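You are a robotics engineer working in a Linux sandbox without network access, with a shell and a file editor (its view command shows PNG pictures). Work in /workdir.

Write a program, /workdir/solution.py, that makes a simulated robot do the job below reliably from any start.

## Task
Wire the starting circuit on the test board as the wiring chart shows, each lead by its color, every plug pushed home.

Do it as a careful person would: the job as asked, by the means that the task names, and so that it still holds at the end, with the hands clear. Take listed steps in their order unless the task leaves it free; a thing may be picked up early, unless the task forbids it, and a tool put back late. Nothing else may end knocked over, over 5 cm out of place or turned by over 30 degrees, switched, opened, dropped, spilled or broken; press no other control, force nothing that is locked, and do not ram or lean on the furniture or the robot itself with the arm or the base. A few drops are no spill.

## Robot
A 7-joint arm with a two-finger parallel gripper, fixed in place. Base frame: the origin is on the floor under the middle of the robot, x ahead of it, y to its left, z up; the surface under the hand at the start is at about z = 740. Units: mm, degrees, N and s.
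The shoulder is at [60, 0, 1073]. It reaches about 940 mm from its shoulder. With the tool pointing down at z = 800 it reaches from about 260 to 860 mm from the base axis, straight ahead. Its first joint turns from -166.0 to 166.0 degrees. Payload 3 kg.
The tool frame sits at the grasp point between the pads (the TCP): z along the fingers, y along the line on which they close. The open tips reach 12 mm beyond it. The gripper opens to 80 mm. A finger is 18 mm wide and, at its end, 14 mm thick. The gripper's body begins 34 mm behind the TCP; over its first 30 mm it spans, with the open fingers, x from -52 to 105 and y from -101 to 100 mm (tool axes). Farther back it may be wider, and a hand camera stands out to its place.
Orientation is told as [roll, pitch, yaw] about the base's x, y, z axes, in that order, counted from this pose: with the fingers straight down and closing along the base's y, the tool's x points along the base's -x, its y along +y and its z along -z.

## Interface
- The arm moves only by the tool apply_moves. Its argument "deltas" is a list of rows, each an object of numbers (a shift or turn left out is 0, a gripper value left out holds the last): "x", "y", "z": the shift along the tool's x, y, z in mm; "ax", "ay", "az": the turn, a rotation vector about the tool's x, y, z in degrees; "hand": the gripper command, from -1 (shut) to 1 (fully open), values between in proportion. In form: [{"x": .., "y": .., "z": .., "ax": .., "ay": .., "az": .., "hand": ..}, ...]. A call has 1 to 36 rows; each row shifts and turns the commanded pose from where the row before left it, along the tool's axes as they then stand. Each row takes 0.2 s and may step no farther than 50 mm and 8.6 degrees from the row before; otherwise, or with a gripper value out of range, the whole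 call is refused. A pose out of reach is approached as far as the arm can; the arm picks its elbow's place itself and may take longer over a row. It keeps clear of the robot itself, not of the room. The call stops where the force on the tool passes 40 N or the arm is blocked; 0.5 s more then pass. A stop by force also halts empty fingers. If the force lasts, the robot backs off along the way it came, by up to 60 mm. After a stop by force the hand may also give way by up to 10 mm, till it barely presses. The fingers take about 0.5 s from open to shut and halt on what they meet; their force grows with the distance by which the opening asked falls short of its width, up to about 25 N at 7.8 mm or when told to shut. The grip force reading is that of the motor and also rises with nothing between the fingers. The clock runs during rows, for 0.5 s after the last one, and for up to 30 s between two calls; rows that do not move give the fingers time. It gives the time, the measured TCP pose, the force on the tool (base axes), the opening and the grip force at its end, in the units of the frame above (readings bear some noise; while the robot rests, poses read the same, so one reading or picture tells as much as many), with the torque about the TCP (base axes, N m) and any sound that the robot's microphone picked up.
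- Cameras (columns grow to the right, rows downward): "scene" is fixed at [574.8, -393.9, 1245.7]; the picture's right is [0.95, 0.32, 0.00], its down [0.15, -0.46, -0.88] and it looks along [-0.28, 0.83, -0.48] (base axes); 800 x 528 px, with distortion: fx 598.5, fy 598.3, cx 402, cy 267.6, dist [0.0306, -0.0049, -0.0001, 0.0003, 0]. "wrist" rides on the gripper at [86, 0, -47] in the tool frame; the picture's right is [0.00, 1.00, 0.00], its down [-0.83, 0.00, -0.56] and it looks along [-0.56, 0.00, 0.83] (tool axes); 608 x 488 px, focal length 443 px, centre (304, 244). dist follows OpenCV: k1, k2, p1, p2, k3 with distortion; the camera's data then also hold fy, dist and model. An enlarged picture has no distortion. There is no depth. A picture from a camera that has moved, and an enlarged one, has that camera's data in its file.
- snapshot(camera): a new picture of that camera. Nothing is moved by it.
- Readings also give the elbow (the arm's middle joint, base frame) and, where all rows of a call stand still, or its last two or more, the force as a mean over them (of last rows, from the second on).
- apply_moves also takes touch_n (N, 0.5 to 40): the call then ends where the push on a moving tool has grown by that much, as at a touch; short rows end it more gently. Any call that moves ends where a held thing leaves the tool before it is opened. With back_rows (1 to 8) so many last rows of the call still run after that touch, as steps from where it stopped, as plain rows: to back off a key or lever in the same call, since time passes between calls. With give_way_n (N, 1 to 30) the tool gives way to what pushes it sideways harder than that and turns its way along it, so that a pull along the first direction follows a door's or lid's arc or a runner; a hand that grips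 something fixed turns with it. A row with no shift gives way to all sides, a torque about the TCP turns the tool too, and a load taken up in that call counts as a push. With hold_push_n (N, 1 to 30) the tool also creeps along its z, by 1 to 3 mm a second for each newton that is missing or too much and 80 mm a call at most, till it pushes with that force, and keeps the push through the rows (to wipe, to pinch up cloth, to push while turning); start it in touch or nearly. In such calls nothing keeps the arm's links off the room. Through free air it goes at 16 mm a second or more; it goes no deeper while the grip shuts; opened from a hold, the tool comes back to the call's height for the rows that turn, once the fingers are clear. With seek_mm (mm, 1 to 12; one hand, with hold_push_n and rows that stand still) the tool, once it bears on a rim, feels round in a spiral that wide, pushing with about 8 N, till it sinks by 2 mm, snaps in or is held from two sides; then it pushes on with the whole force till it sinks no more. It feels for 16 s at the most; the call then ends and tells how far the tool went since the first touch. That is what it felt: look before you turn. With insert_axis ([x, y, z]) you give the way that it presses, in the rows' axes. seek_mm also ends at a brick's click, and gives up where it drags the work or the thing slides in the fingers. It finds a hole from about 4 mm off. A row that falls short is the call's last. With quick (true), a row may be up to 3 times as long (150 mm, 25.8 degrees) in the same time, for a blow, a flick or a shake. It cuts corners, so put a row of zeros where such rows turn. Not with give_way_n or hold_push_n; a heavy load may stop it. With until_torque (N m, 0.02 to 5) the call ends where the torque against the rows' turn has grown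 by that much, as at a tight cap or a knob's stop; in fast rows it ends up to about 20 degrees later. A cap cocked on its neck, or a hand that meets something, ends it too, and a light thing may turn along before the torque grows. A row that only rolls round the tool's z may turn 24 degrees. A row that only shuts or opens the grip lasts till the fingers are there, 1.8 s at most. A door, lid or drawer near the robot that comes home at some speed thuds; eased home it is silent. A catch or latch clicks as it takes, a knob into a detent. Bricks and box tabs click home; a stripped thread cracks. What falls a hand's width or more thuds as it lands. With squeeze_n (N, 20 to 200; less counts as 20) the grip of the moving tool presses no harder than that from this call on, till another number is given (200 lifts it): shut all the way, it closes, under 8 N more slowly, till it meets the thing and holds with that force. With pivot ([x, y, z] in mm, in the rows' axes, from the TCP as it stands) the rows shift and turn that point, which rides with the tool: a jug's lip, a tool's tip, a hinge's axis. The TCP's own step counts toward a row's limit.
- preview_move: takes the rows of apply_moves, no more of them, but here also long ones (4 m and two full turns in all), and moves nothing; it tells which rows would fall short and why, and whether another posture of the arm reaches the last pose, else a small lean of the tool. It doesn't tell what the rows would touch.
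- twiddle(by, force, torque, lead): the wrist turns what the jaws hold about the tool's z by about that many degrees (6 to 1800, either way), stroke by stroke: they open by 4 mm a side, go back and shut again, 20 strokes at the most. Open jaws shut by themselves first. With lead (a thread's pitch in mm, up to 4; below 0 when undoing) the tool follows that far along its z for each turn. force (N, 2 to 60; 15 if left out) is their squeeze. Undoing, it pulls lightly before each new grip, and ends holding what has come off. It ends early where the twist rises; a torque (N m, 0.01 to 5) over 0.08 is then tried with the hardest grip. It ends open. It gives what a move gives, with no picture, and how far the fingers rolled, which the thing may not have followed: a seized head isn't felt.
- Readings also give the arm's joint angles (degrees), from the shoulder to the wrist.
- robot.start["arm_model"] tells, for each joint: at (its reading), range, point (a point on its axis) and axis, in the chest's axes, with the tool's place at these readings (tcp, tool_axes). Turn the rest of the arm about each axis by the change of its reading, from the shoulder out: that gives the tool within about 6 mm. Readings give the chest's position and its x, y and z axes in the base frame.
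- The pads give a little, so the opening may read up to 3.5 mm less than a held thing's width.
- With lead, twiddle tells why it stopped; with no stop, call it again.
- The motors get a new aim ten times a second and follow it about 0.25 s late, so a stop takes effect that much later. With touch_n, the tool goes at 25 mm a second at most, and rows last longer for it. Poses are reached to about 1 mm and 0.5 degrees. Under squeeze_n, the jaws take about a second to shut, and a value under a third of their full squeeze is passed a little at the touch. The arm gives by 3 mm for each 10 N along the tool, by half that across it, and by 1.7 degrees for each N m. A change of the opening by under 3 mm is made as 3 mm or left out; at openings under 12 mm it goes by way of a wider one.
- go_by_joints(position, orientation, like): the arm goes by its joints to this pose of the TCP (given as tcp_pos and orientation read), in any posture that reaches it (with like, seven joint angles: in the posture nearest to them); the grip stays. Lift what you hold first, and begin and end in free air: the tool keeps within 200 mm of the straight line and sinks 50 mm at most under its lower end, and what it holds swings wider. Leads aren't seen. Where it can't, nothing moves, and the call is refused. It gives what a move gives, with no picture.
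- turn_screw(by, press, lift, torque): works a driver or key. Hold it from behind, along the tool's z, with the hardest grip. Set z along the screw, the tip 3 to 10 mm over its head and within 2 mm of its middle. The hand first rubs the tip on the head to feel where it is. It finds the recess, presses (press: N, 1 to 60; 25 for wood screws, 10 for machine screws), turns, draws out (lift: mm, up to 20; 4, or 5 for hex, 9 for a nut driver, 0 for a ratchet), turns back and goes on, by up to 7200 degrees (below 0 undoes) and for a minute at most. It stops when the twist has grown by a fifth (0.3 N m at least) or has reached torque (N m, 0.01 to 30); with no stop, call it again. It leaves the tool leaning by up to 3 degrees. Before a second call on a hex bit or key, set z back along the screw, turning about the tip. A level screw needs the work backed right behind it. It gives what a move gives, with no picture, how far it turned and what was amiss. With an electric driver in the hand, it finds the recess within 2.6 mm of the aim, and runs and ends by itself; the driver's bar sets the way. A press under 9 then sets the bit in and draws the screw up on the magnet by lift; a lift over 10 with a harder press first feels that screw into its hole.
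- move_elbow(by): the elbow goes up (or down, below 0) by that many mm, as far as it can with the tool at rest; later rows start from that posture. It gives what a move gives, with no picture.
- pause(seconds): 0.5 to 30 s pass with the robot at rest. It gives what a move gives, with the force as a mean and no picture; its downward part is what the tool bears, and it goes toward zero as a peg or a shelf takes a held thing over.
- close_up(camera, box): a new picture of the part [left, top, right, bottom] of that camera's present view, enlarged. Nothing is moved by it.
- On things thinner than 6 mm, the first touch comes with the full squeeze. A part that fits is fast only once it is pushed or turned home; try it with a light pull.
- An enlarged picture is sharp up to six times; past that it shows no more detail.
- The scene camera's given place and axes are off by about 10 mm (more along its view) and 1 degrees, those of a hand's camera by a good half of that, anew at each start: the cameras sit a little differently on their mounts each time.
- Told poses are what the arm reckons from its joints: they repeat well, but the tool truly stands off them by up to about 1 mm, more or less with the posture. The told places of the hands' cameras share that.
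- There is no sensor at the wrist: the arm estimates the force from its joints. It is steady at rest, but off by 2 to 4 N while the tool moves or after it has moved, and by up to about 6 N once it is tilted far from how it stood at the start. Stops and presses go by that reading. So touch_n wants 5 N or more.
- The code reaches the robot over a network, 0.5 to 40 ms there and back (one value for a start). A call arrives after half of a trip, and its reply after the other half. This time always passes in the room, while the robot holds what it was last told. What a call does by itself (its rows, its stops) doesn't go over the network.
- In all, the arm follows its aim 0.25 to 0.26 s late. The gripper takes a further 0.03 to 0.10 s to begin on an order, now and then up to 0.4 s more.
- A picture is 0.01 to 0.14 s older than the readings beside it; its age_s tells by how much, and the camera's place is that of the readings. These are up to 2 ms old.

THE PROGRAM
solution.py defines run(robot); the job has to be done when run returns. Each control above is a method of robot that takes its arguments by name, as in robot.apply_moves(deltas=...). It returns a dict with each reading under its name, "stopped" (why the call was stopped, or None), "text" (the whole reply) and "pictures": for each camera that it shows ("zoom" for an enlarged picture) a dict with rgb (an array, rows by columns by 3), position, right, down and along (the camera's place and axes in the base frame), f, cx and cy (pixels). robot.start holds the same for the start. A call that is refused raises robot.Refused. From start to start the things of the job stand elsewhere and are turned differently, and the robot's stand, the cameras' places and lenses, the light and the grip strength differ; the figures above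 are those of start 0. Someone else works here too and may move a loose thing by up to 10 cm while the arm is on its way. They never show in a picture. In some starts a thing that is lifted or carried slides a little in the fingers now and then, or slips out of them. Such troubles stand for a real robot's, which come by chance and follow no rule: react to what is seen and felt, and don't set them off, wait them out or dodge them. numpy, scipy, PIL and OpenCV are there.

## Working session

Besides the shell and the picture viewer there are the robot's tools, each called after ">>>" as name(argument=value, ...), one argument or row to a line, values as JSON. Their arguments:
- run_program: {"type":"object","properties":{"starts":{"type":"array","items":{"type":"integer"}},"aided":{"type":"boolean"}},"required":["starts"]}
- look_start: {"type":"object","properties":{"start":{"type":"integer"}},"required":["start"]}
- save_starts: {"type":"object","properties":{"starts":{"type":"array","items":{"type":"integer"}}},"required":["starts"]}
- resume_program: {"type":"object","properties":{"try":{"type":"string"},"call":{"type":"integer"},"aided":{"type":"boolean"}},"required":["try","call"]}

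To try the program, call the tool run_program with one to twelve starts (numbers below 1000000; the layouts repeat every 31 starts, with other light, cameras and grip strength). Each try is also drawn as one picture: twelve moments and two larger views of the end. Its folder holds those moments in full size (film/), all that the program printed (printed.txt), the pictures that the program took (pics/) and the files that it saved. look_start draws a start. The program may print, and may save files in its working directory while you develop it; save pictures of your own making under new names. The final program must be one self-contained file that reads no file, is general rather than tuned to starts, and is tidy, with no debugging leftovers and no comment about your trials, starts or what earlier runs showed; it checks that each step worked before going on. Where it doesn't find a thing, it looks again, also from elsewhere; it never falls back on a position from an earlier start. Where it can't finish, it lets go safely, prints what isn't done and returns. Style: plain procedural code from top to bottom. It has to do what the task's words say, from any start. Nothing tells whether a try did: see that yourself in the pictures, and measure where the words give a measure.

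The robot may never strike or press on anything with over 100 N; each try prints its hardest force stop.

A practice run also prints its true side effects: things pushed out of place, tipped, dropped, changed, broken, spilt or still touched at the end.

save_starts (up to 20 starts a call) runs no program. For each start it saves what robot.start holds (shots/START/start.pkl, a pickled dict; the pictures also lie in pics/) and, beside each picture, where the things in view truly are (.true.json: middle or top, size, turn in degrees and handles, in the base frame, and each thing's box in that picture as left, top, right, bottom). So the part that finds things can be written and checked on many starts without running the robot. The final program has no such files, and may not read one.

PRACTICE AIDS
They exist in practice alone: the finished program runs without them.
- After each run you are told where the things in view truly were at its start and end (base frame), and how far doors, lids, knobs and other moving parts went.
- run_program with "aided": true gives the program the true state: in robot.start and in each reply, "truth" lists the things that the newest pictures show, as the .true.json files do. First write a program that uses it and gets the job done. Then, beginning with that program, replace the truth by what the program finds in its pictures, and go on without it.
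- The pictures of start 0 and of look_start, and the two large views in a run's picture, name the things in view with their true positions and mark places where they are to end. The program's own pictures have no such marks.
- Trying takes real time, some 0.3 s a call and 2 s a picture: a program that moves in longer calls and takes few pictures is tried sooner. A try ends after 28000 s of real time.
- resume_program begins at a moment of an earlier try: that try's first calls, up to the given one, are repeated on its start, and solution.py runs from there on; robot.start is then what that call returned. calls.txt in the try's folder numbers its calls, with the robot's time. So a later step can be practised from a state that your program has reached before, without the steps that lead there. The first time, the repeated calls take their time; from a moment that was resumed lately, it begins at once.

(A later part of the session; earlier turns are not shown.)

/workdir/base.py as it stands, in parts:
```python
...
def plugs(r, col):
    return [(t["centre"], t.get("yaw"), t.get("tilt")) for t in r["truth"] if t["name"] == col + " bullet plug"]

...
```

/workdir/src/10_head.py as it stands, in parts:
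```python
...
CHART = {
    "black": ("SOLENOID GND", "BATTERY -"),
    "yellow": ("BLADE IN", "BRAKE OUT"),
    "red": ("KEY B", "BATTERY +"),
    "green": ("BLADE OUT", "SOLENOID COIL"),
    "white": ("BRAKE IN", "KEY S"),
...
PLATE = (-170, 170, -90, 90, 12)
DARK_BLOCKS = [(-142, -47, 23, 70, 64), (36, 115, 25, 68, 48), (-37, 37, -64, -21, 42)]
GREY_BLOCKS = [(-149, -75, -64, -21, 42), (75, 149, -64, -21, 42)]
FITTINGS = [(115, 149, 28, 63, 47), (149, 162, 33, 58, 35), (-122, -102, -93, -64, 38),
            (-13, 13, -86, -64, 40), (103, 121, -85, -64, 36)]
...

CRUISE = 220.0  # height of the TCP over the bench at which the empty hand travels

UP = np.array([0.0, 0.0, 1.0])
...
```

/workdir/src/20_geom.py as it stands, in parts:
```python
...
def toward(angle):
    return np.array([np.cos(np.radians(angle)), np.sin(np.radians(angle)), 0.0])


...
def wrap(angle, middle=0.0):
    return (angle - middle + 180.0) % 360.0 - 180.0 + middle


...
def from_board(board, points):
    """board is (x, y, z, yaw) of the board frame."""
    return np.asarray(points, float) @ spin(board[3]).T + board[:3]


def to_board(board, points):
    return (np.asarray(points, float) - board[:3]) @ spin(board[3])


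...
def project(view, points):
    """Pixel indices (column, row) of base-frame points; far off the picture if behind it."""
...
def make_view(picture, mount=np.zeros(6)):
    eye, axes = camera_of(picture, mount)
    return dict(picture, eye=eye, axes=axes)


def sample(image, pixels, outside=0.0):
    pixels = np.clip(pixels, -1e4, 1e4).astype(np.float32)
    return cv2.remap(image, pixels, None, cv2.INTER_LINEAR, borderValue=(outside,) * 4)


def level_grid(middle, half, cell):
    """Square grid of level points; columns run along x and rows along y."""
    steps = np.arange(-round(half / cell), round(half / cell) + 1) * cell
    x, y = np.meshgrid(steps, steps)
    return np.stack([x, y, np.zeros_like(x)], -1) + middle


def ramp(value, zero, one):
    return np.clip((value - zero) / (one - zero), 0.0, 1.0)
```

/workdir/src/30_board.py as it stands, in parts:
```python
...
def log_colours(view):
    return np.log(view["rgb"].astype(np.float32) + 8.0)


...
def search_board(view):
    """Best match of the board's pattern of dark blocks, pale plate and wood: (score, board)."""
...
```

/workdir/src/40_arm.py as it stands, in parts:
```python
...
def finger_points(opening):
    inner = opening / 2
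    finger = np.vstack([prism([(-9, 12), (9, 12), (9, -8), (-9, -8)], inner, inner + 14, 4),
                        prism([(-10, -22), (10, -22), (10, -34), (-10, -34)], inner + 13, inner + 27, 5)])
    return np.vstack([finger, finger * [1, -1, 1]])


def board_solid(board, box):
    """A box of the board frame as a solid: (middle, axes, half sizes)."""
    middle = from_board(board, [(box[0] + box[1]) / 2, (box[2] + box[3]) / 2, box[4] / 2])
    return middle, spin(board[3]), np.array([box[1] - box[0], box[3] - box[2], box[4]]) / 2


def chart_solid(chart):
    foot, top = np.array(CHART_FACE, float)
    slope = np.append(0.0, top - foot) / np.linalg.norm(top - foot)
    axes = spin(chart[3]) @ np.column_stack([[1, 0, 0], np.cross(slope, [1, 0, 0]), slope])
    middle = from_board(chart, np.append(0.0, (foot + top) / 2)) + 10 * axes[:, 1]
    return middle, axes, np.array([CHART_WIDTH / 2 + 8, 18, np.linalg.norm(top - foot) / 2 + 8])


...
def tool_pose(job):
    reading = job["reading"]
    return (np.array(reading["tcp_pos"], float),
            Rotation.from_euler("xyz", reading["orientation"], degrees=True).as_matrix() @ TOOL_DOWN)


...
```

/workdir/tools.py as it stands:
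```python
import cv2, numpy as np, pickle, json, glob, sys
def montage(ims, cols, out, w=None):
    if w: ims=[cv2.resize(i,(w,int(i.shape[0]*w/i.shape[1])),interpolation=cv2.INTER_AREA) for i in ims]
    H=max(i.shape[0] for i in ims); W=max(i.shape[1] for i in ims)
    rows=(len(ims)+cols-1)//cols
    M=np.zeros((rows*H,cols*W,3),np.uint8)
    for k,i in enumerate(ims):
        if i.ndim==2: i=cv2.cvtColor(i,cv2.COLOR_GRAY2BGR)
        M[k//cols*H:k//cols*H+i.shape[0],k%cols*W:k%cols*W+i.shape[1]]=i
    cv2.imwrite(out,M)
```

View /workdir/tmp/m1.png

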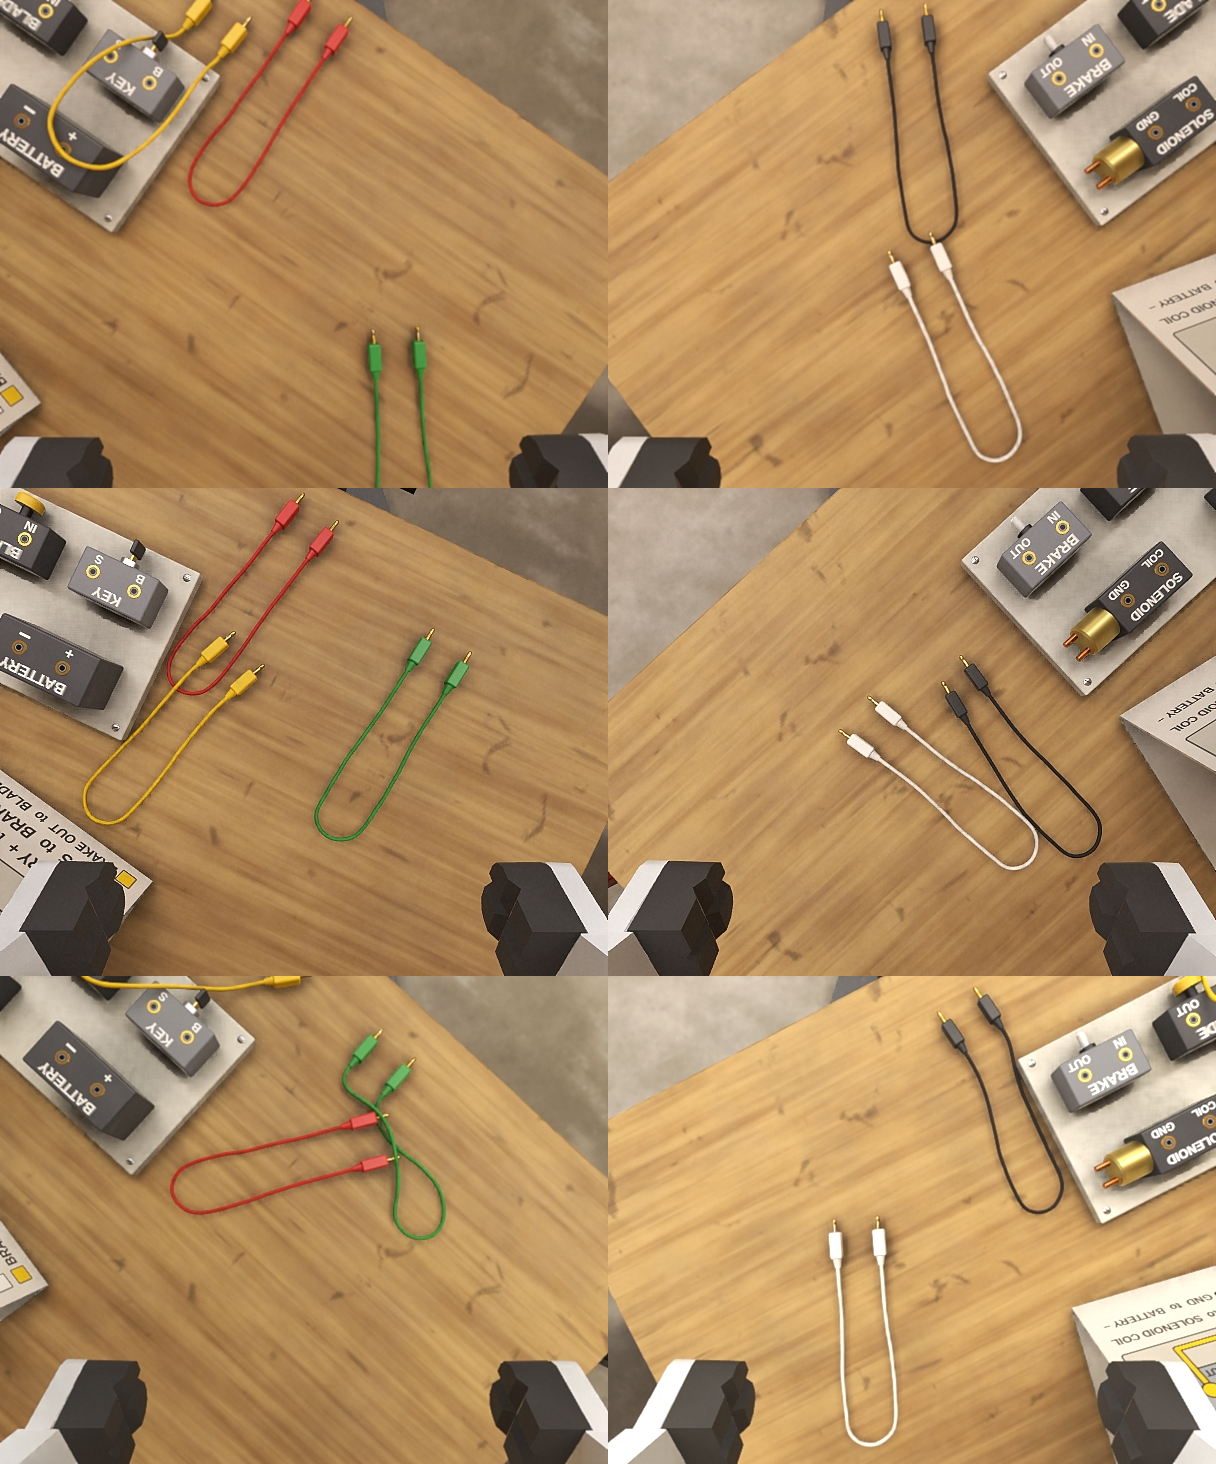

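```bash
cd /workdir && cat > truth.py <<'EOF'
import json,glob,numpy as np
def things(s):
    out={}
    for f in sorted(glob.glob(f'shots/{s}/pics/*.true.json')):
        T=json.load(open(f))['things']
        for t in T:
            out[(t['name'],tuple(t['centre']))]=t
    return list(out.values())
def board_of(s):
    T=things(s)
    b=[t for t in T if 'board' in t['name']]
    return b
EOF
python3 -c "
from truth import *
for t in things(1):
    if 'plug' not in t['name'] and 'lead' not in t['name']: print(t)
"; cat t_board.py
```

```text
{'name': 'wiring chart', 'centre': [516.0, -563.0, 873.0], 'size': [420.0, 193.0, 265.0], 'yaw': -151.0, 'tilt': 0, 'foot_top_z': [740.0, 1005.0], 'box': [0, 69, 259, 488]}
from tools import *
import time
for f in sorted(glob.glob('src/[123]*.py')): exec(open(f).read())
for i in range(34):
    s=pickle.load(open(f'shots/{i}/start.pkl','rb'))
    t=json.load(open(f'shots/{i}/pics/000_scene.true.json'))['things']+json.load(open(f'shots/{i}/pics/000_wrist.true.json'))['things']
    ch=[x for x in t if 'chart' in x['name']]
    t0=time.time();sc,b=search_board(make_view(s['pictures']['scene']));dt=time.time()-t0
    print(i,round(sc,2),b,'r',int(np.hypot(*b[:2])),'base',to_board(b,[0,0,0])[:2].round(),[(to_board(b,c['centre'])[:2].round(),wrap(c['yaw']-b[3]).item()) for c in ch[:1]],round(dt,1))
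```

```bash
cd /workdir && cat > t_lay.py <<'EOF'
from tools import *
from truth import *
import os
for f in sorted(glob.glob('src/[123]0*.py')): exec(open(f).read())
if os.path.exists('tmp/boards.pkl'): B=pickle.load(open('tmp/boards.pkl','rb'))
else:
    B={}
    for i in range(31):
        s=pickle.load(open(f'shots/{i}/start.pkl','rb'))
        B[i]=search_board(make_view(s['pictures']['scene']))[1]
    pickle.dump(B,open('tmp/boards.pkl','wb'))
for i in range(31):
    b=B[i]; line=f'{i:2d} base({to_board(b,[0,0,0])[0]:.0f},{to_board(b,[0,0,0])[1]:.0f}) '
    for col in ('red','yellow','green','black','white'):
        P=[t for t in things(i) if t['name']==col+' bullet plug']
        if not P: line+=f'{col[0]} ? | ';continue
        m=np.mean([to_board(b,t['centre']) for t in P],0)
        z=max(t['centre'][2] for t in P)
        line+=f"{col[0]}{len(P)} {m[0]:.0f},{m[1]:.0f} a{wrap(P[0]['yaw']-b[3]):.0f} r{np.hypot(*P[0]['centre'][:2]):.0f}{' z%d'%z if z>747 else ''} | "
    print(line)
EOF
python3 t_lay.py
```

```text
 0 base(42,-502) r2 -342,19 a-28 r667 | y2 -239,-120 a-18 r493 | g2 -375,-134 a-36 r578 | b2 228,-28 a17 r496 | w2 343,-74 a3 r510 | 
 1 base(37,-434) r2 -211,-205 a9 r352 | y2 -138,-138 a5 r354 | g2 -486,-23 a47 r667 | b2 205,-123 a-20 r351 | w2 301,85 a-3 r575 | 
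 2 base(31,-533) r2 -190,-204 a-9 r412 | y2 -217,-80 a20 r520 | g2 -373,-187 a12 r546 | b2 280,9 a6 r586 | w2 377,-88 a7 r548 | 
 3 base(-11,-534) r2 -375,-116 a0 r569 | y2 -289,-79 a-13 r549 | g2 -437,13 a-28 r713 | b2 96,-129 a35 r402 | w2 229,-149 a-14 r447 | 
 4 base(-127,-488) r2 -323,26 a24 r548 | y2 -260,-87 a20 r423 | g2 -426,-137 a20 r469 | b2 213,39 a-9 r618 | w2 348,18 a-15 r683 | 
 5 base(57,-460) r2 -125,-178 a-21 r355 | y2 -172,-77 a-28 r466 | g2 -300,19 a-32 r618 | b2 282,-147 a-8 r375 | w2 440,-153 a-13 r477 | 
 6 base(65,-450) r2 -306,-98 a-28 r532 | y2 -226,-36 a12 r515 | g2 -318,-24 a14 r583 | b2 174,-155 a-21 r316 | w2 404,-89 a-27 r489 | 
 7 base(-105,-470) r2 -224,-190 a-16 r319 | y2 -208,-33 a-26 r464 | g2 -399,-116 a-9 r477 | b2 281,-29 a-9 r573 | w2 375,-67 a5 r610 | 
 8 base(-28,-573) r2 -345,-95 a-32 r592 | y2 -203,-164 a16 r446 | g2 -427,-192 a-34 r573 | b2 138,-190 a-26 r419 | w2 299,-41 a-6 r616 | 
 9 base(-75,-600) r2 -330,-134 a0 r546 | y2 -229,-139 a-30 r503 | g2 -428,-13 a-30 r692 | b2 238,11 a22 r670 | w2 334,-51 a26 r665 | 
10 base(71,-502) r2 -324,-11 a-1 r644 | y2 -277,-132 a-3 r524 | g2 -432,-150 a-32 r636 | b2 137,-140 a-41 r378 | w2 310,-43 a4 r506 | 
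11 base(92,-495) r2 -317,-50 a9 r617 | y2 -145,-148 a-18 r437 | g2 -442,-140 a-12 r662 | b2 197,-127 a-6 r379 | w2 369,14 a-6 r572 | 
12 base(115,-470) r2 -302,-110 a-33 r572 | y2 -111,-188 a-38 r382 | g2 -253,-178 a1 r487 | b2 218,-166 a7 r312 | w2 418,-18 a-23 r541 | 
13 base(-93,-621) r2 -330,-167 a-28 r530 | y2 -188,-156 a-34 r491 | g2 -380,24 a3 r714 | b2 117,-188 a-38 r486 | w2 265,-52 a-5 r662 | 
14 base(22,-540) r2 -255,36 a-17 r654 | y2 -205,-86 a-38 r528 | g2 -343,38 a-48 r704 | b2 276,-93 a3 r503 | w2 410,-184 a-26 r519 | 
15 base(60,-455) r2 -340,-141 a21 r530 | y2 -258,-68 a-32 r522 | g2 -430,-84 a6 r615 | b2 243,-138 a-30 r367 | w2 359,30 a-31 r570 | 
16 base(-28,-523) r2 -287,-78 a5 r525 | y2 -140,-103 a17 r435 | g2 -313,-10 a9 r595 | b2 143,-141 a2 r409 | w2 394,-42 a-28 r635 | 
17 base(-28,-460) r2 -252,-170 a-3 r380 | y2 -264,-6 a-9 r524 | g2 -347,-179 a26 r434 | b2 227,-128 a29 r399 | w2 358,-84 a-7 r525 | 
18 base(-134,-495) r2 -346,14 a0 r560 | y2 -214,-121 a11 r383 | g2 -473,-89 a-23 r548 | b2 240,-129 a38 r501 | w2 274,-31 a-3 r605 | 
19 base(-56,-521) r2 -292,-14 a16 r564 | y2 -209,5 a-18 r560 | g2 -402,1 a27 r629 | b2 234,-174 a-8 r441 | w2 413,-62 a-13 r645 | 
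20 base(57,-552) r2 -358,-116 a-21 r623 | y2 -273,-88 a26 r572 | g2 -471,-65 a-20 r738 | b2 129,-177 a8 r375 | w2 311,36 a-20 r639 | 
21 base(-23,-498) r2 -274,-14 a-13 r560 | y2 -113,-139 a26 r367 | g2 -328,-138 a21 r480 | b2 240,-180 a27 r392 | w2 401,-51 a-20 r607 | 
22 base(11,-506) r2 -249,-181 a13 r426 | y2 -209,-21 a7 r539 | g2 -368,-112 a8 r559 | b2 285,-103 a12 r471 | w2 401,13 a-33 r648 | 
23 base(-69,-499) r2 -258,-71 a-39 r487 | y2 -153,-13 a4 r496 | g2 -351,-78 a8 r517 | b2 218,-97 a-17 r488 | w2 451,38 a7 r731 | 
24 base(-73,-517) r2 -358,-117 a-5 r506 | y2 -188,-131 a-7 r412 | g2 -459,-62 a-21 r616 | b2 130,-144 a-18 r421 | w2 286,-97 a11 r535 | 
25 base(-46,-499) r2 -292,-80 a3 r496 | y2 -169,-173 a-8 r359 | g2 -269,-154 a-9 r425 | b2 273,23 a19 r594 | w2 217,-179 a-4 r402 | 
26 base(-60,-506) r2 -259,-183 a6 r388 | y2 -152,-164 a24 r351 | g2 -427,-124 a38 r532 | b2 214,-114 a-14 r470 | w2 304,-171 a12 r475 | 
27 base(25,-520) r2 -297,-75 a-6 r563 | y2 -204,-87 a9 r496 | g2 -403,-53 a-34 r653 | b2 193,-121 a-25 r434 | w2 353,-98 a34 r514 | 
28 base(11,-548) r2 -178,-184 a17 r414 | y2 -178,-47 a3 r543 | g2 -351,-81 a40 r591 | b2 186,-129 a-25 r456 | w2 370,46 a8 r681 | 
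29 base(-113,-554) r2 -248,40 a11 r610 | y2 -140,-66 a-42 r504 | g2 -268,-63 a-5 r524 | b2 303,-30 a-30 r666 | w2 392,-122 a-14 r652 | 
30 base(-28,-438) r2 -335,10 a-29 r563 | y2 -255,-99 a5 r419 | g2 -456,-131 a-2 r545 | b2 215,-115 a14 r388 | w2 320,-37 a-2 r518 | 
```

```bash
cd /workdir && python3 -c "
from tools import *
from truth import *
ims=[]
for s in (23,29,5,28,16,3):
    im=cv2.imread(glob.glob(f'shots/{s}/pics/*scene.png')[0])
    print(s,[(t['centre'],t['tilt']) for t in things(s) if t['name']=='yellow bullet plug'])
    ims.append(im)
montage(ims,2,'tmp/m1.png')
"
```

```text
23 [([245.0, 431.0, 746.0], 90), ([280.0, 404.0, 746.0], 90)]
29 [([482.0, 147.0, 746.0], 90), ([460.0, 109.0, 746.0], 90)]
5 [([459.0, -78.0, 746.0], 90), ([417.0, -93.0, 746.0], 90)]
28 [([230.0, 492.0, 746.0], 90), ([261.0, 460.0, 746.0], 90)]
16 [([199.0, 387.0, 746.0], 90), ([238.0, 366.0, 746.0], 90)]
3 [([113.0, 537.0, 746.0], 90), ([136.0, 500.0, 746.0], 90)]
```

View /workdir/tmp/m1.png

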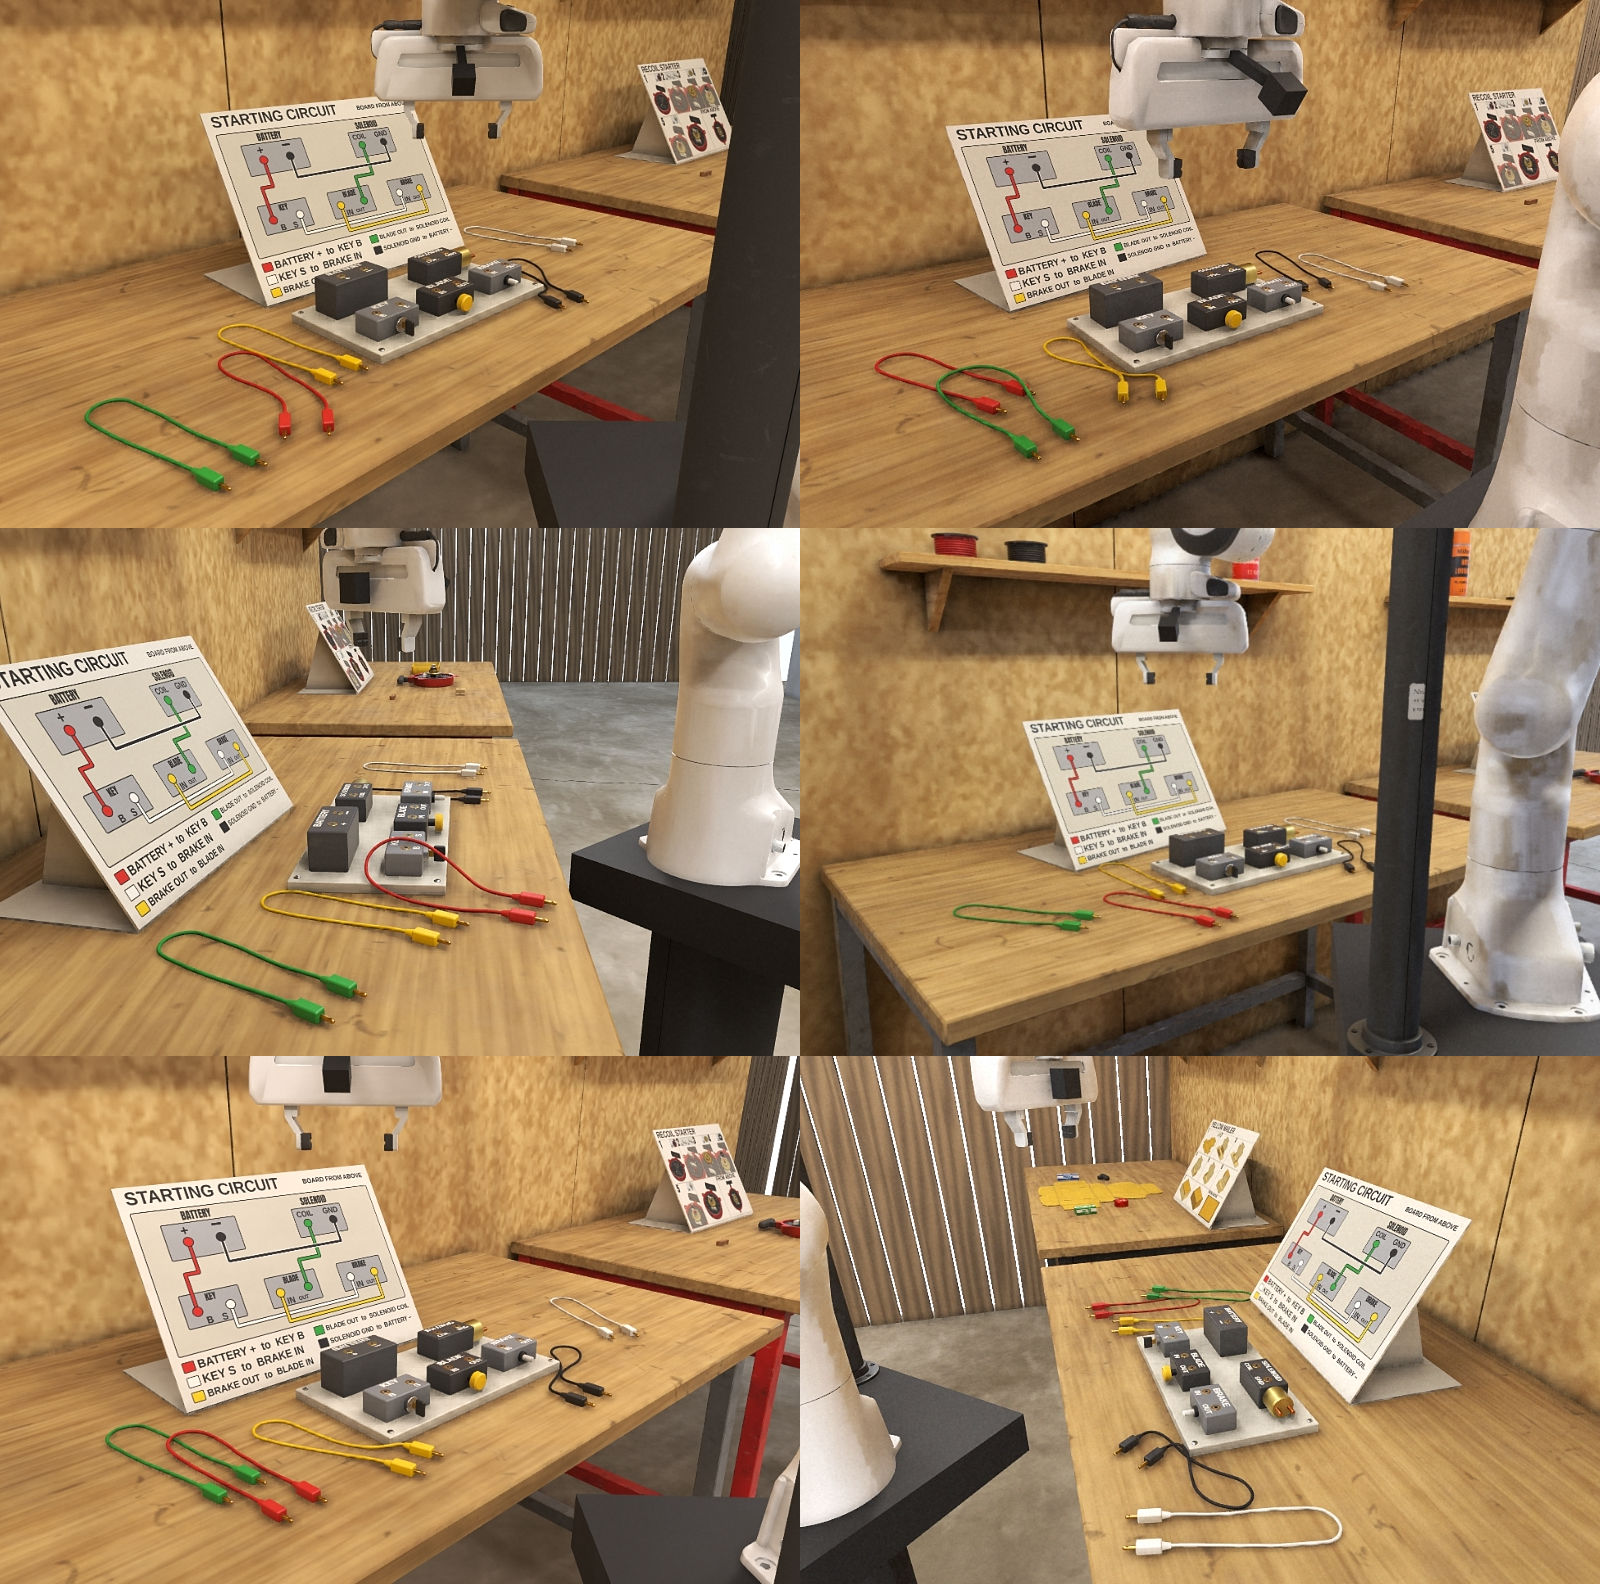

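```bash
cd /workdir && grep -h rings runs/012_start{7,24}/log.txt | cut -c1-130; python3 -c "
from tools import *
ims=[]
for s in (7,24):
    fs=sorted(glob.glob(f'runs/012_start{s}/v*.png'))[1:7]
    ims+=[cv2.imread(f) for f in fs]
montage(ims,4,'tmp/m1.png',w=400)
"
```

```text
rings 7 0.07 [455.74, -107.91, 742.37, -90.15] [0.0, -0.0, 0.84, 0.5, -0.08, -0.0]
rings 9 0.15 [462.94, -110.71, 741.35, -89.62] [2.35, 8.87, 1.53, 0.73, -0.65, -0.51]
rings 4 0.22 [461.53, -110.88, 736.07, -90.28] [1.04, 7.55, 6.76, 0.72, -0.53, 0.17]
rings 10 0.31 [462.68, -109.63, 742.74, -90.08] [0.07, 6.53, 0.68, 0.43, -0.13, 0.02]
rings 6 0.31 [462.64, -109.76, 742.97, -89.94] [-0.09, 6.75, 0.26, 0.45, -0.14, -0.15]
rings 2 0.31 [462.63, -109.75, 742.96, -89.98] [0.04, 6.61, 0.33, 0.43, -0.15, -0.11]
rings 10 0.07 [404.93, 390.66, 730.06, -45.0] [-0.0, 0.02, -2.8, 0.52, -0.02, -0.0]
rings 8 0.06 [403.45, 387.25, 730.61, -44.89] [-0.94, -3.0, -3.39, 0.58, -0.09, -0.11]
rings 2 0.06 [403.26, 388.8, 738.48, -44.93] [0.78, -1.74, -11.23, 0.62, -0.17, -0.07]
rings 8 0.1 [402.8, 389.24, 740.15, -45.14] [0.76, -2.56, -12.89, 0.49, -0.07, 0.15]
rings 7 0.25 [403.13, 389.14, 740.5, -44.78] [-0.26, -2.39, -13.32, 0.48, 0.03, -0.2]
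rings 7 0.25 [403.09, 389.17, 740.54, -44.89] [0.25, -2.67, -13.3, 0.43, -0.04, -0.11]
```

View /workdir/tmp/m1.png

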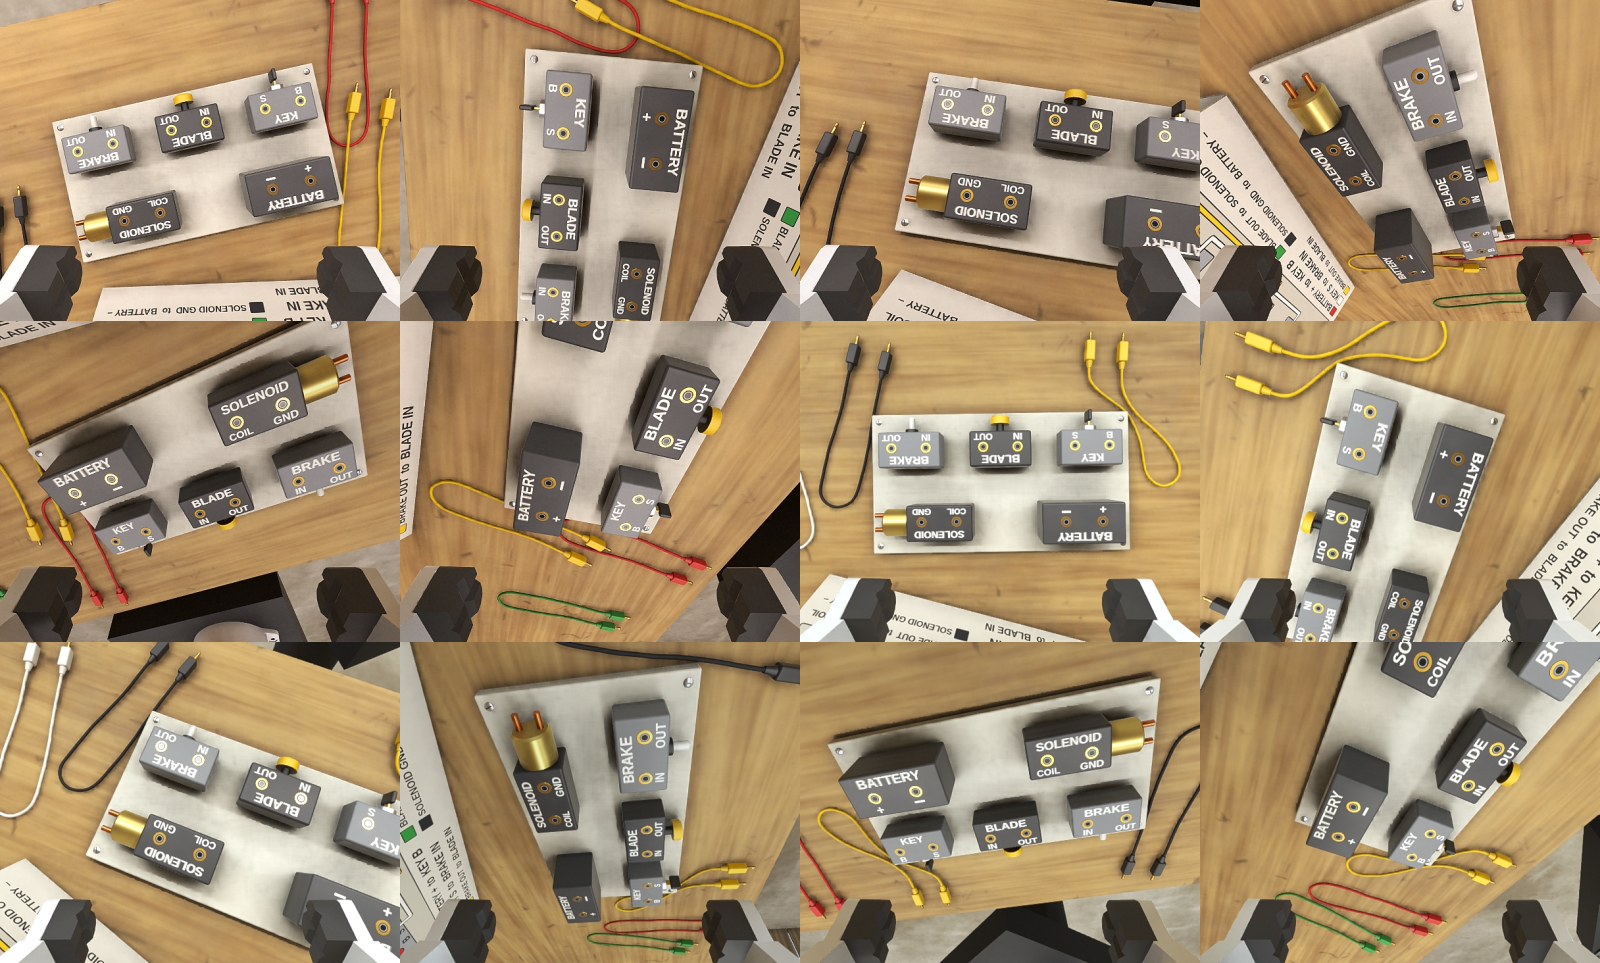

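```bash
cd /workdir && cat > off.py <<'EOF'
from tools import *
from truth import *
import time
for f in sorted(glob.glob('src/*.py')):
    if 'dbg' not in f: exec(open(f).read())
def dbg(*a): print(*[np.round(x, 2).tolist() if isinstance(x, (np.ndarray, float, np.floating)) else x for x in a])
def load(d,n):
    D=pickle.load(open(f'{d}/v{n:03d}.pkl','rb')); D['pic']['rgb']=cv2.imread(f'{d}/v{n:03d}.png')[...,::-1].copy()
    return D
def count(d): return len(glob.glob(d+'/v*.pkl'))
EOF
cat > t_col.py <<'EOF'
from off import *
for s in (1,7,12,13,24,25):
    d=f'runs/012_start{s}'; N=count(d)
    for n in (N-1,N):
        D=load(d,n); v=make_view(D['pic'],D['job']['mount']); L=log_colours(v)
        F=np.stack([L.mean(2),L[...,0]-L[...,1],L[...,1]-L[...,2]],-1)
        w=np.median(F.reshape(-1,3),0)
        line=f'{s} wood {w.round(2)} '
        for col in CHART:
            for t in [t for t in things(s) if t['name']==col+' bullet plug'][:1]:
                p=project(v,np.array(t['centre'])+[0,0,5]).round().astype(int)
                if 3<p[0]<604 and 3<p[1]<484: line+=f"{col[0]} {(np.median(F[p[1]-2:p[1]+3,p[0]-2:p[0]+3].reshape(-1,3),0)-w).round(2)} "
        p=project(v,from_board(D['job']['board'],[-155 if n==N-1 else 160,0,12])).round().astype(int)
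        if 3<p[0]<604 and 3<p[1]<484: line+=f"plate {(np.median(F[p[1]-2:p[1]+3,p[0]-2:p[0]+3].reshape(-1,3),0)-w).round(2)} "
        print(line)
    print(D['job']['mount'].round(2),D['job']['board'].round(1))
EOF
python3 t_col.py
```

```text
1 wood [4.87 0.27 0.43] y [ 0.28 -0.07  0.4 ] r [-0.06  0.64 -0.34] g [-0.24 -0.9   0.27] plate [ 0.35 -0.17 -0.32] 
1 wood [5.   0.25 0.43] b [-0.4  -0.16 -0.37] w [ 0.5  -0.18 -0.35] plate [ 0.36 -0.17 -0.32] 
[-2.26 -2.31 10.45  0.51  0.39  0.07] [ 318.2 -334.1  740.8 -135.1]
7 wood [4.86 0.24 0.39] y [ 0.14 -0.05  0.65] r [-0.06  0.62 -0.33] g [ 0.03 -0.65  0.05] plate [ 0.44 -0.18 -0.31] 
7 wood [4.96 0.23 0.4 ] b [-0.57 -0.15 -0.38] w [ 0.55 -0.19 -0.35] plate [ 0.36 -0.17 -0.31] 
[ 0.04  6.61  0.33  0.43 -0.15 -0.11] [ 462.6 -109.8  743.   -90. ]
12 wood [4.91 0.23 0.42] r [ 0.04  0.5  -0.33] g [ 0.01 -0.7   0.1 ] plate [ 0.41 -0.17 -0.32] 
12 wood [5.13 0.21 0.41] b [-0.27 -0.16 -0.37] w [ 0.44 -0.21 -0.41] plate [ 0.36 -0.16 -0.32] 
[-3.36  2.02 -3.77  0.   -0.21 -0.1 ] [461.   90.1 741.8 -89.9]
13 wood [4.72 0.28 0.43] y [ 0.2  -0.05  0.53] r [ 0.01  0.53 -0.33] g [-0.24 -0.92  0.3 ] plate [ 0.29 -0.18 -0.29] 
13 wood [4.78 0.27 0.43] b [-0.41 -0.17 -0.35] w [ 0.57 -0.19 -0.34] plate [ 0.42 -0.18 -0.31] 
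[ 1.1   0.72  1.8  -0.31  0.07  0.04] [610.6 -60.5 742.  -90.1]
24 wood [5.01 0.19 0.39] y [ 0.16 -0.06  0.53] r [ 0.02  0.52 -0.34] g [ 0.05 -0.65  0.05] plate [ 0.41 -0.17 -0.31] 
24 wood [5.06 0.17 0.39] b [-0.38 -0.15 -0.37] w [ 0.5  -0.17 -0.35] plate [ 0.36 -0.16 -0.31] 
[  0.25  -2.67 -13.3    0.43  -0.04  -0.11] [403.1 389.2 740.5 -44.9]
25 wood [4.93 0.23 0.42] y [ 0.24 -0.13  0.59] r [ 0.07  0.48 -0.33] g [ 0.   -0.75  0.13] plate [ 0.51 -0.19 -0.31] 
25 wood [4.93 0.21 0.41] b [-0.56 -0.18 -0.36] plate [ 0.37 -0.17 -0.31] 
[ 3.69  0.33  2.87  0.14 -0.32 -0.03] [404.1 319.7 741.  -45. ]
```

```bash
cd /workdir && cat > src/50_plugs.py <<'EOF'

# ---------------------------------------------------------------- seeing the plugs

def colour_maps(view):
    """For each lead colour and for bare wood, how much each pixel looks like it."""
    logs = log_colours(view)
    tones = np.stack([logs.mean(2), logs[..., 0] - logs[..., 1], logs[..., 1] - logs[..., 2]], -1)
    warmth = tones[..., 1] + tones[..., 2]
    wood = np.median(tones[np.abs(warmth - np.percentile(warmth, 80)) < 0.12], axis=0)
    light, rg, gb = (tones - wood).transpose(2, 0, 1)
    maps = {"red": ramp(rg - gb, 0.25, 0.6), "green": ramp(-rg, 0.28, 0.5),
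            "yellow": ramp(gb - rg + 0.4 * np.minimum(light, 0.1), 0.17, 0.42) * ramp(rg, -0.45, -0.25)}
    neutral = ramp(-gb - rg, 0.2, 0.42) * (1 - maps["green"]) * (1 - maps["red"])
    maps["black"], maps["white"] = neutral * ramp(light, 0.05, -0.15), neutral * ramp(light, 0.05, 0.25)
    maps["wood"] = 1 - np.maximum.reduce([neutral, maps["red"], maps["green"], maps["yellow"]])
    return {name: image.astype(np.float32) for name, image in maps.items()}


def plug_pattern():
    """Points (along, across) on and round a plug's outline, and weights that add up to 1 on a plug."""
    along, across = (g.ravel() for g in np.meshgrid(np.arange(-30, 19.1, 1.5), np.arange(-10.5, 10.6, 1.5)))
    half = np.interp(along, [-23, -13.1, -13], [2.2, 4, 6])
    depth = np.minimum(half - np.abs(across), BODY / 2 - along)
    depth = np.maximum(depth, np.minimum(along + BODY / 2, 6 - np.abs(across)) * (along < 0) - 99 * (along >= 0))
    weights = np.clip(depth / 2.5, -1, 1) * (depth > -4.6) * ((along < BODY / 2) | (np.abs(across) > 2.5))
    weights = np.where(weights > 0, weights / weights[weights > 0].sum(), weights / -weights[weights < 0].sum())
    return along[weights != 0], across[weights != 0], weights[weights != 0]


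PATTERN = plug_pattern()


def axis_of(plug):
    """A plug is (x, y, z, heading, rise): the middle of its body and the way its pin points."""
    heading, rise = np.radians(plug[..., 3]), np.radians(plug[..., 4])
    return np.stack([np.cos(heading) * np.cos(rise), np.sin(heading) * np.cos(rise), np.sin(rise)], -1)


def plug_scores(view, image, plugs):
    along, across, weights = PATTERN
    axes = axis_of(plugs)
    sides = np.cross(axes, plugs[:, :3] - view["eye"])
    sides /= np.linalg.norm(sides, axis=1, keepdims=True)
    points = plugs[:, None, :3] + along[:, None] * axes[:, None] + across[:, None] * sides[:, None]
    return sample(image, project(view, points)) @ weights


def climb(scores, start, steps, rounds=30):
    """Pattern search for the top of a function that scores many points at once."""
    moves = np.stack(np.meshgrid(*[[0, -step, step] if step else [0] for step in steps]), -1).reshape(-1, len(steps))
    best, size = np.array(start, float), 1.0
    for _ in range(rounds):
        values = scores(best + size * moves)
        best = best + size * moves[values.argmax()]
        size *= 0.5 if values.argmax() == 0 else 1.0
        if size < 0.05:
            break
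    return float(values.max()), best


def open_bench(job, view, points):
    """Which points of the bench the view shows, hidden neither by the board, the chart nor the fingers."""
    pixels = project(view, points)
    hidden = np.zeros(view["rgb"].shape[:2], np.float32)
    corners = np.array([(x, y, z) for x in (-1, 1) for y in (-1, 1) for z in (-1, 1)])
    solids = [board_solid(job["board"], box) for box in [PLATE] + DARK_BLOCKS + GREY_BLOCKS + FITTINGS]
    clouds = [middle + (corners * half) @ axes.T for middle, axes, half in solids + [chart_solid(job["chart"])]]
    position, axes = view["tool"]
    clouds += np.split(finger_points(view["opening"]) @ axes.T + position, 2)
    for cloud in clouds:
        cloud = cloud[(cloud - view["eye"]) @ view["axes"][:, 2] > 20]
        if len(cloud) > 2:
            cv2.fillConvexPoly(hidden, cv2.convexHull(np.rint(project(view, cloud)).astype(np.int32)), 1.0)
    return sample(hidden, pixels, 1.0) < 0.5


def find_plugs(job, view, maps, middle, half):
    """The plugs that lie on the bench within half of middle: a list of (colour, score, plug)."""
    grid = level_grid(np.append(middle[:2], job["board"][2] + 7), half, 1.5)
    shown, pixels = open_bench(job, view, grid), project(view, grid)
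    wood = sample(maps["wood"], pixels)
    on_bench = cv2.blur(wood * shown, (41, 41)) > 0.45 * cv2.blur(shown.astype(np.float32), (41, 41))
    turns = np.array([[*(slide * toward(heading)), heading, 0] for heading in range(0, 360, 12) for slide in (-6, -3, 0, 3, 6)])
    found = []
    for colour in CHART:
        solid = cv2.GaussianBlur(sample(maps[colour], pixels), (0, 0), 2.6) * shown * on_bench
        peaks = (solid > 0.62) & (solid == cv2.dilate(solid, np.ones((9, 9))))
        fits = []
        for point in grid[peaks][np.argsort(-solid[peaks])[:40]]:
            starts = np.append(point, [0, 0]) + turns
            start = starts[plug_scores(view, maps[colour], starts).argmax()]
            fits.append(climb(lambda plugs: plug_scores(view, maps[colour], plugs), start, [1.5, 1.5, 0, 5, 0]))
        kept = []
        for score, plug in sorted(fits, key=lambda fit: -fit[0]):
            if score > 0.55 and len(kept) < 2 and all(np.linalg.norm(plug[:3] - other[:3]) > 11 for _, _, other in kept):
                kept.append((colour, score, plug))
        found += kept
    return found
EOF
python3 - <<'EOF'
import re
s=open('/workdir/src/10_head.py').read()
s=s.replace("CRUISE =","BODY, PIN = 26.0, 15.0  # lengths of a plug's body and pin\n\nCRUISE =")
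open('/workdir/src/10_head.py','w').write(s)
EOF
cat > t_plug.py <<'EOF'
from off import *
ims=[]
for s in (1,7,12,13,24,25):
    d=f'runs/012_start{s}'; N=count(d)
    for n in (N-1,N):
        D=load(d,n); job=D['job']; job['reading']=D['reading']; v=make_view(D['pic'],job['mount']); v['tool']=tool_pose(job); v['opening']=80
        t0=time.time(); maps=colour_maps(v)
        F=find_plugs(job,v,maps,from_board(job['board'],[-330 if n<N else 330,0,0]),330); dt=time.time()-t0
        line=f'{s} {dt:.1f}s '
        im=v['rgb'][...,::-1].copy()
        for col,sc,p in F:
            T=[t for t in things(s) if t['name']==col+' bullet plug']
            e=min([np.array(t['centre'])-p[:3] for t in T],key=np.linalg.norm)
            a=axis_of(p); t=min(T,key=lambda t:np.linalg.norm(np.array(t['centre'])-p[:3]))
            line+=f"{col[0]} {sc:.2f} ({e@a:.1f},{e@np.cross(UP,a):.1f},{wrap(t['yaw']-90-p[3]):.0f}) "
            q=project(v,[p[:3],p[:3]+28*a]).round().astype(int); cv2.line(im,tuple(q[0]),tuple(q[1]),(255,0,255),1); cv2.circle(im,tuple(q[0]),2,(255,0,0),-1)
        print(line); ims.append(im)
montage(ims,3,'tmp/m1.png',w=520)
EOF
python3 t_plug.py
```

```text
1 0.2s b 0.72 (-449.8,13.3,51) b 0.56 (821.1,195.5,-90) y 0.96 (6.5,-0.3,-1) y 0.95 (7.9,0.9,2) r 0.95 (6.2,-1.1,-2) r 0.94 (7.0,-0.8,-1) g 0.99 (5.3,-1.2,1) g 0.99 (6.3,-1.8,0) w 0.66 (-431.3,-160.0,85) w 0.57 (-384.4,-123.0,81) 
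1 0.2s b 0.92 (7.8,-1.4,0) b 0.92 (6.5,-1.4,-0) w 0.99 (6.3,-1.5,0) w 0.99 (7.1,-1.6,0) 
7 0.2s b 0.81 (-561.3,-123.7,73) b 0.58 (-187.7,-866.0,161) y 0.98 (7.6,0.6,-1) y 0.98 (7.0,1.1,-1) r 0.96 (7.7,1.0,-1) r 0.95 (8.1,1.6,-0) g 0.99 (7.9,-0.1,1) g 0.98 (7.8,0.1,1) w 0.70 (-325.7,-110.9,108) w 0.60 (-449.7,-100.2,104) 
7 0.1s b 0.92 (8.0,0.9,1) b 0.92 (7.5,0.4,1) w 0.98 (6.5,0.2,0) w 0.98 (7.7,-0.0,0) 
12 0.1s y 0.90 (7.8,3.5,4) r 0.97 (6.2,-0.9,-1) r 0.96 (7.2,-0.9,-2) g 0.98 (6.2,-1.1,-2) g 0.98 (6.9,-0.5,-2) w 0.57 (-521.0,-128.6,71) 
12 0.1s b 0.94 (6.2,-0.4,2) b 0.93 (5.5,0.3,2) w 0.99 (5.8,-0.5,-2) w 0.99 (6.1,-0.8,-1) 
13 0.2s b 0.71 (-383.7,-695.9,134) b 0.56 (460.1,101.4,-123) y 0.97 (5.8,-0.4,-0) y 0.97 (7.4,-0.2,0) r 0.98 (6.7,-0.8,-0) r 0.97 (6.6,-0.4,-0) g 0.99 (6.1,-1.0,1) g 0.99 (7.2,-0.7,1) 
13 0.1s b 0.92 (6.7,-0.4,-2) b 0.91 (6.8,-0.6,-1) w 0.99 (6.2,-0.5,-1) w 0.98 (6.7,-0.4,-1) 
24 0.2s y 0.97 (5.9,-0.1,-1) y 0.83 (18.0,-0.6,-4) r 0.97 (5.8,-0.7,-0) r 0.97 (6.3,-1.6,-1) g 0.99 (6.2,-0.6,0) g 0.98 (6.7,-1.6,0) w 0.72 (-322.3,-8.0,112) w 0.64 (277.4,-201.3,-73) 
24 0.2s b 0.96 (6.0,-0.4,1) b 0.94 (5.3,-0.0,0) w 0.99 (5.1,0.3,-1) w 0.98 (6.0,-0.2,-0) 
25 0.2s b 0.77 (-558.8,-114.7,96) b 0.70 (-223.4,-861.8,-177) y 0.95 (7.3,1.4,-1) y 0.90 (14.1,3.2,1) r 0.98 (8.3,0.5,0) r 0.98 (8.2,1.2,-0) g 0.98 (7.6,1.1,-1) g 0.98 (7.9,0.4,-1) w 0.56 (-348.4,63.3,92) w 0.56 (-320.4,74.9,91) 
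25 0.1s b 0.88 (7.3,1.0,1) b 0.87 (7.1,-0.3,0) w 0.98 (8.0,0.2,1) w 0.95 (9.4,0.4,0) 
```

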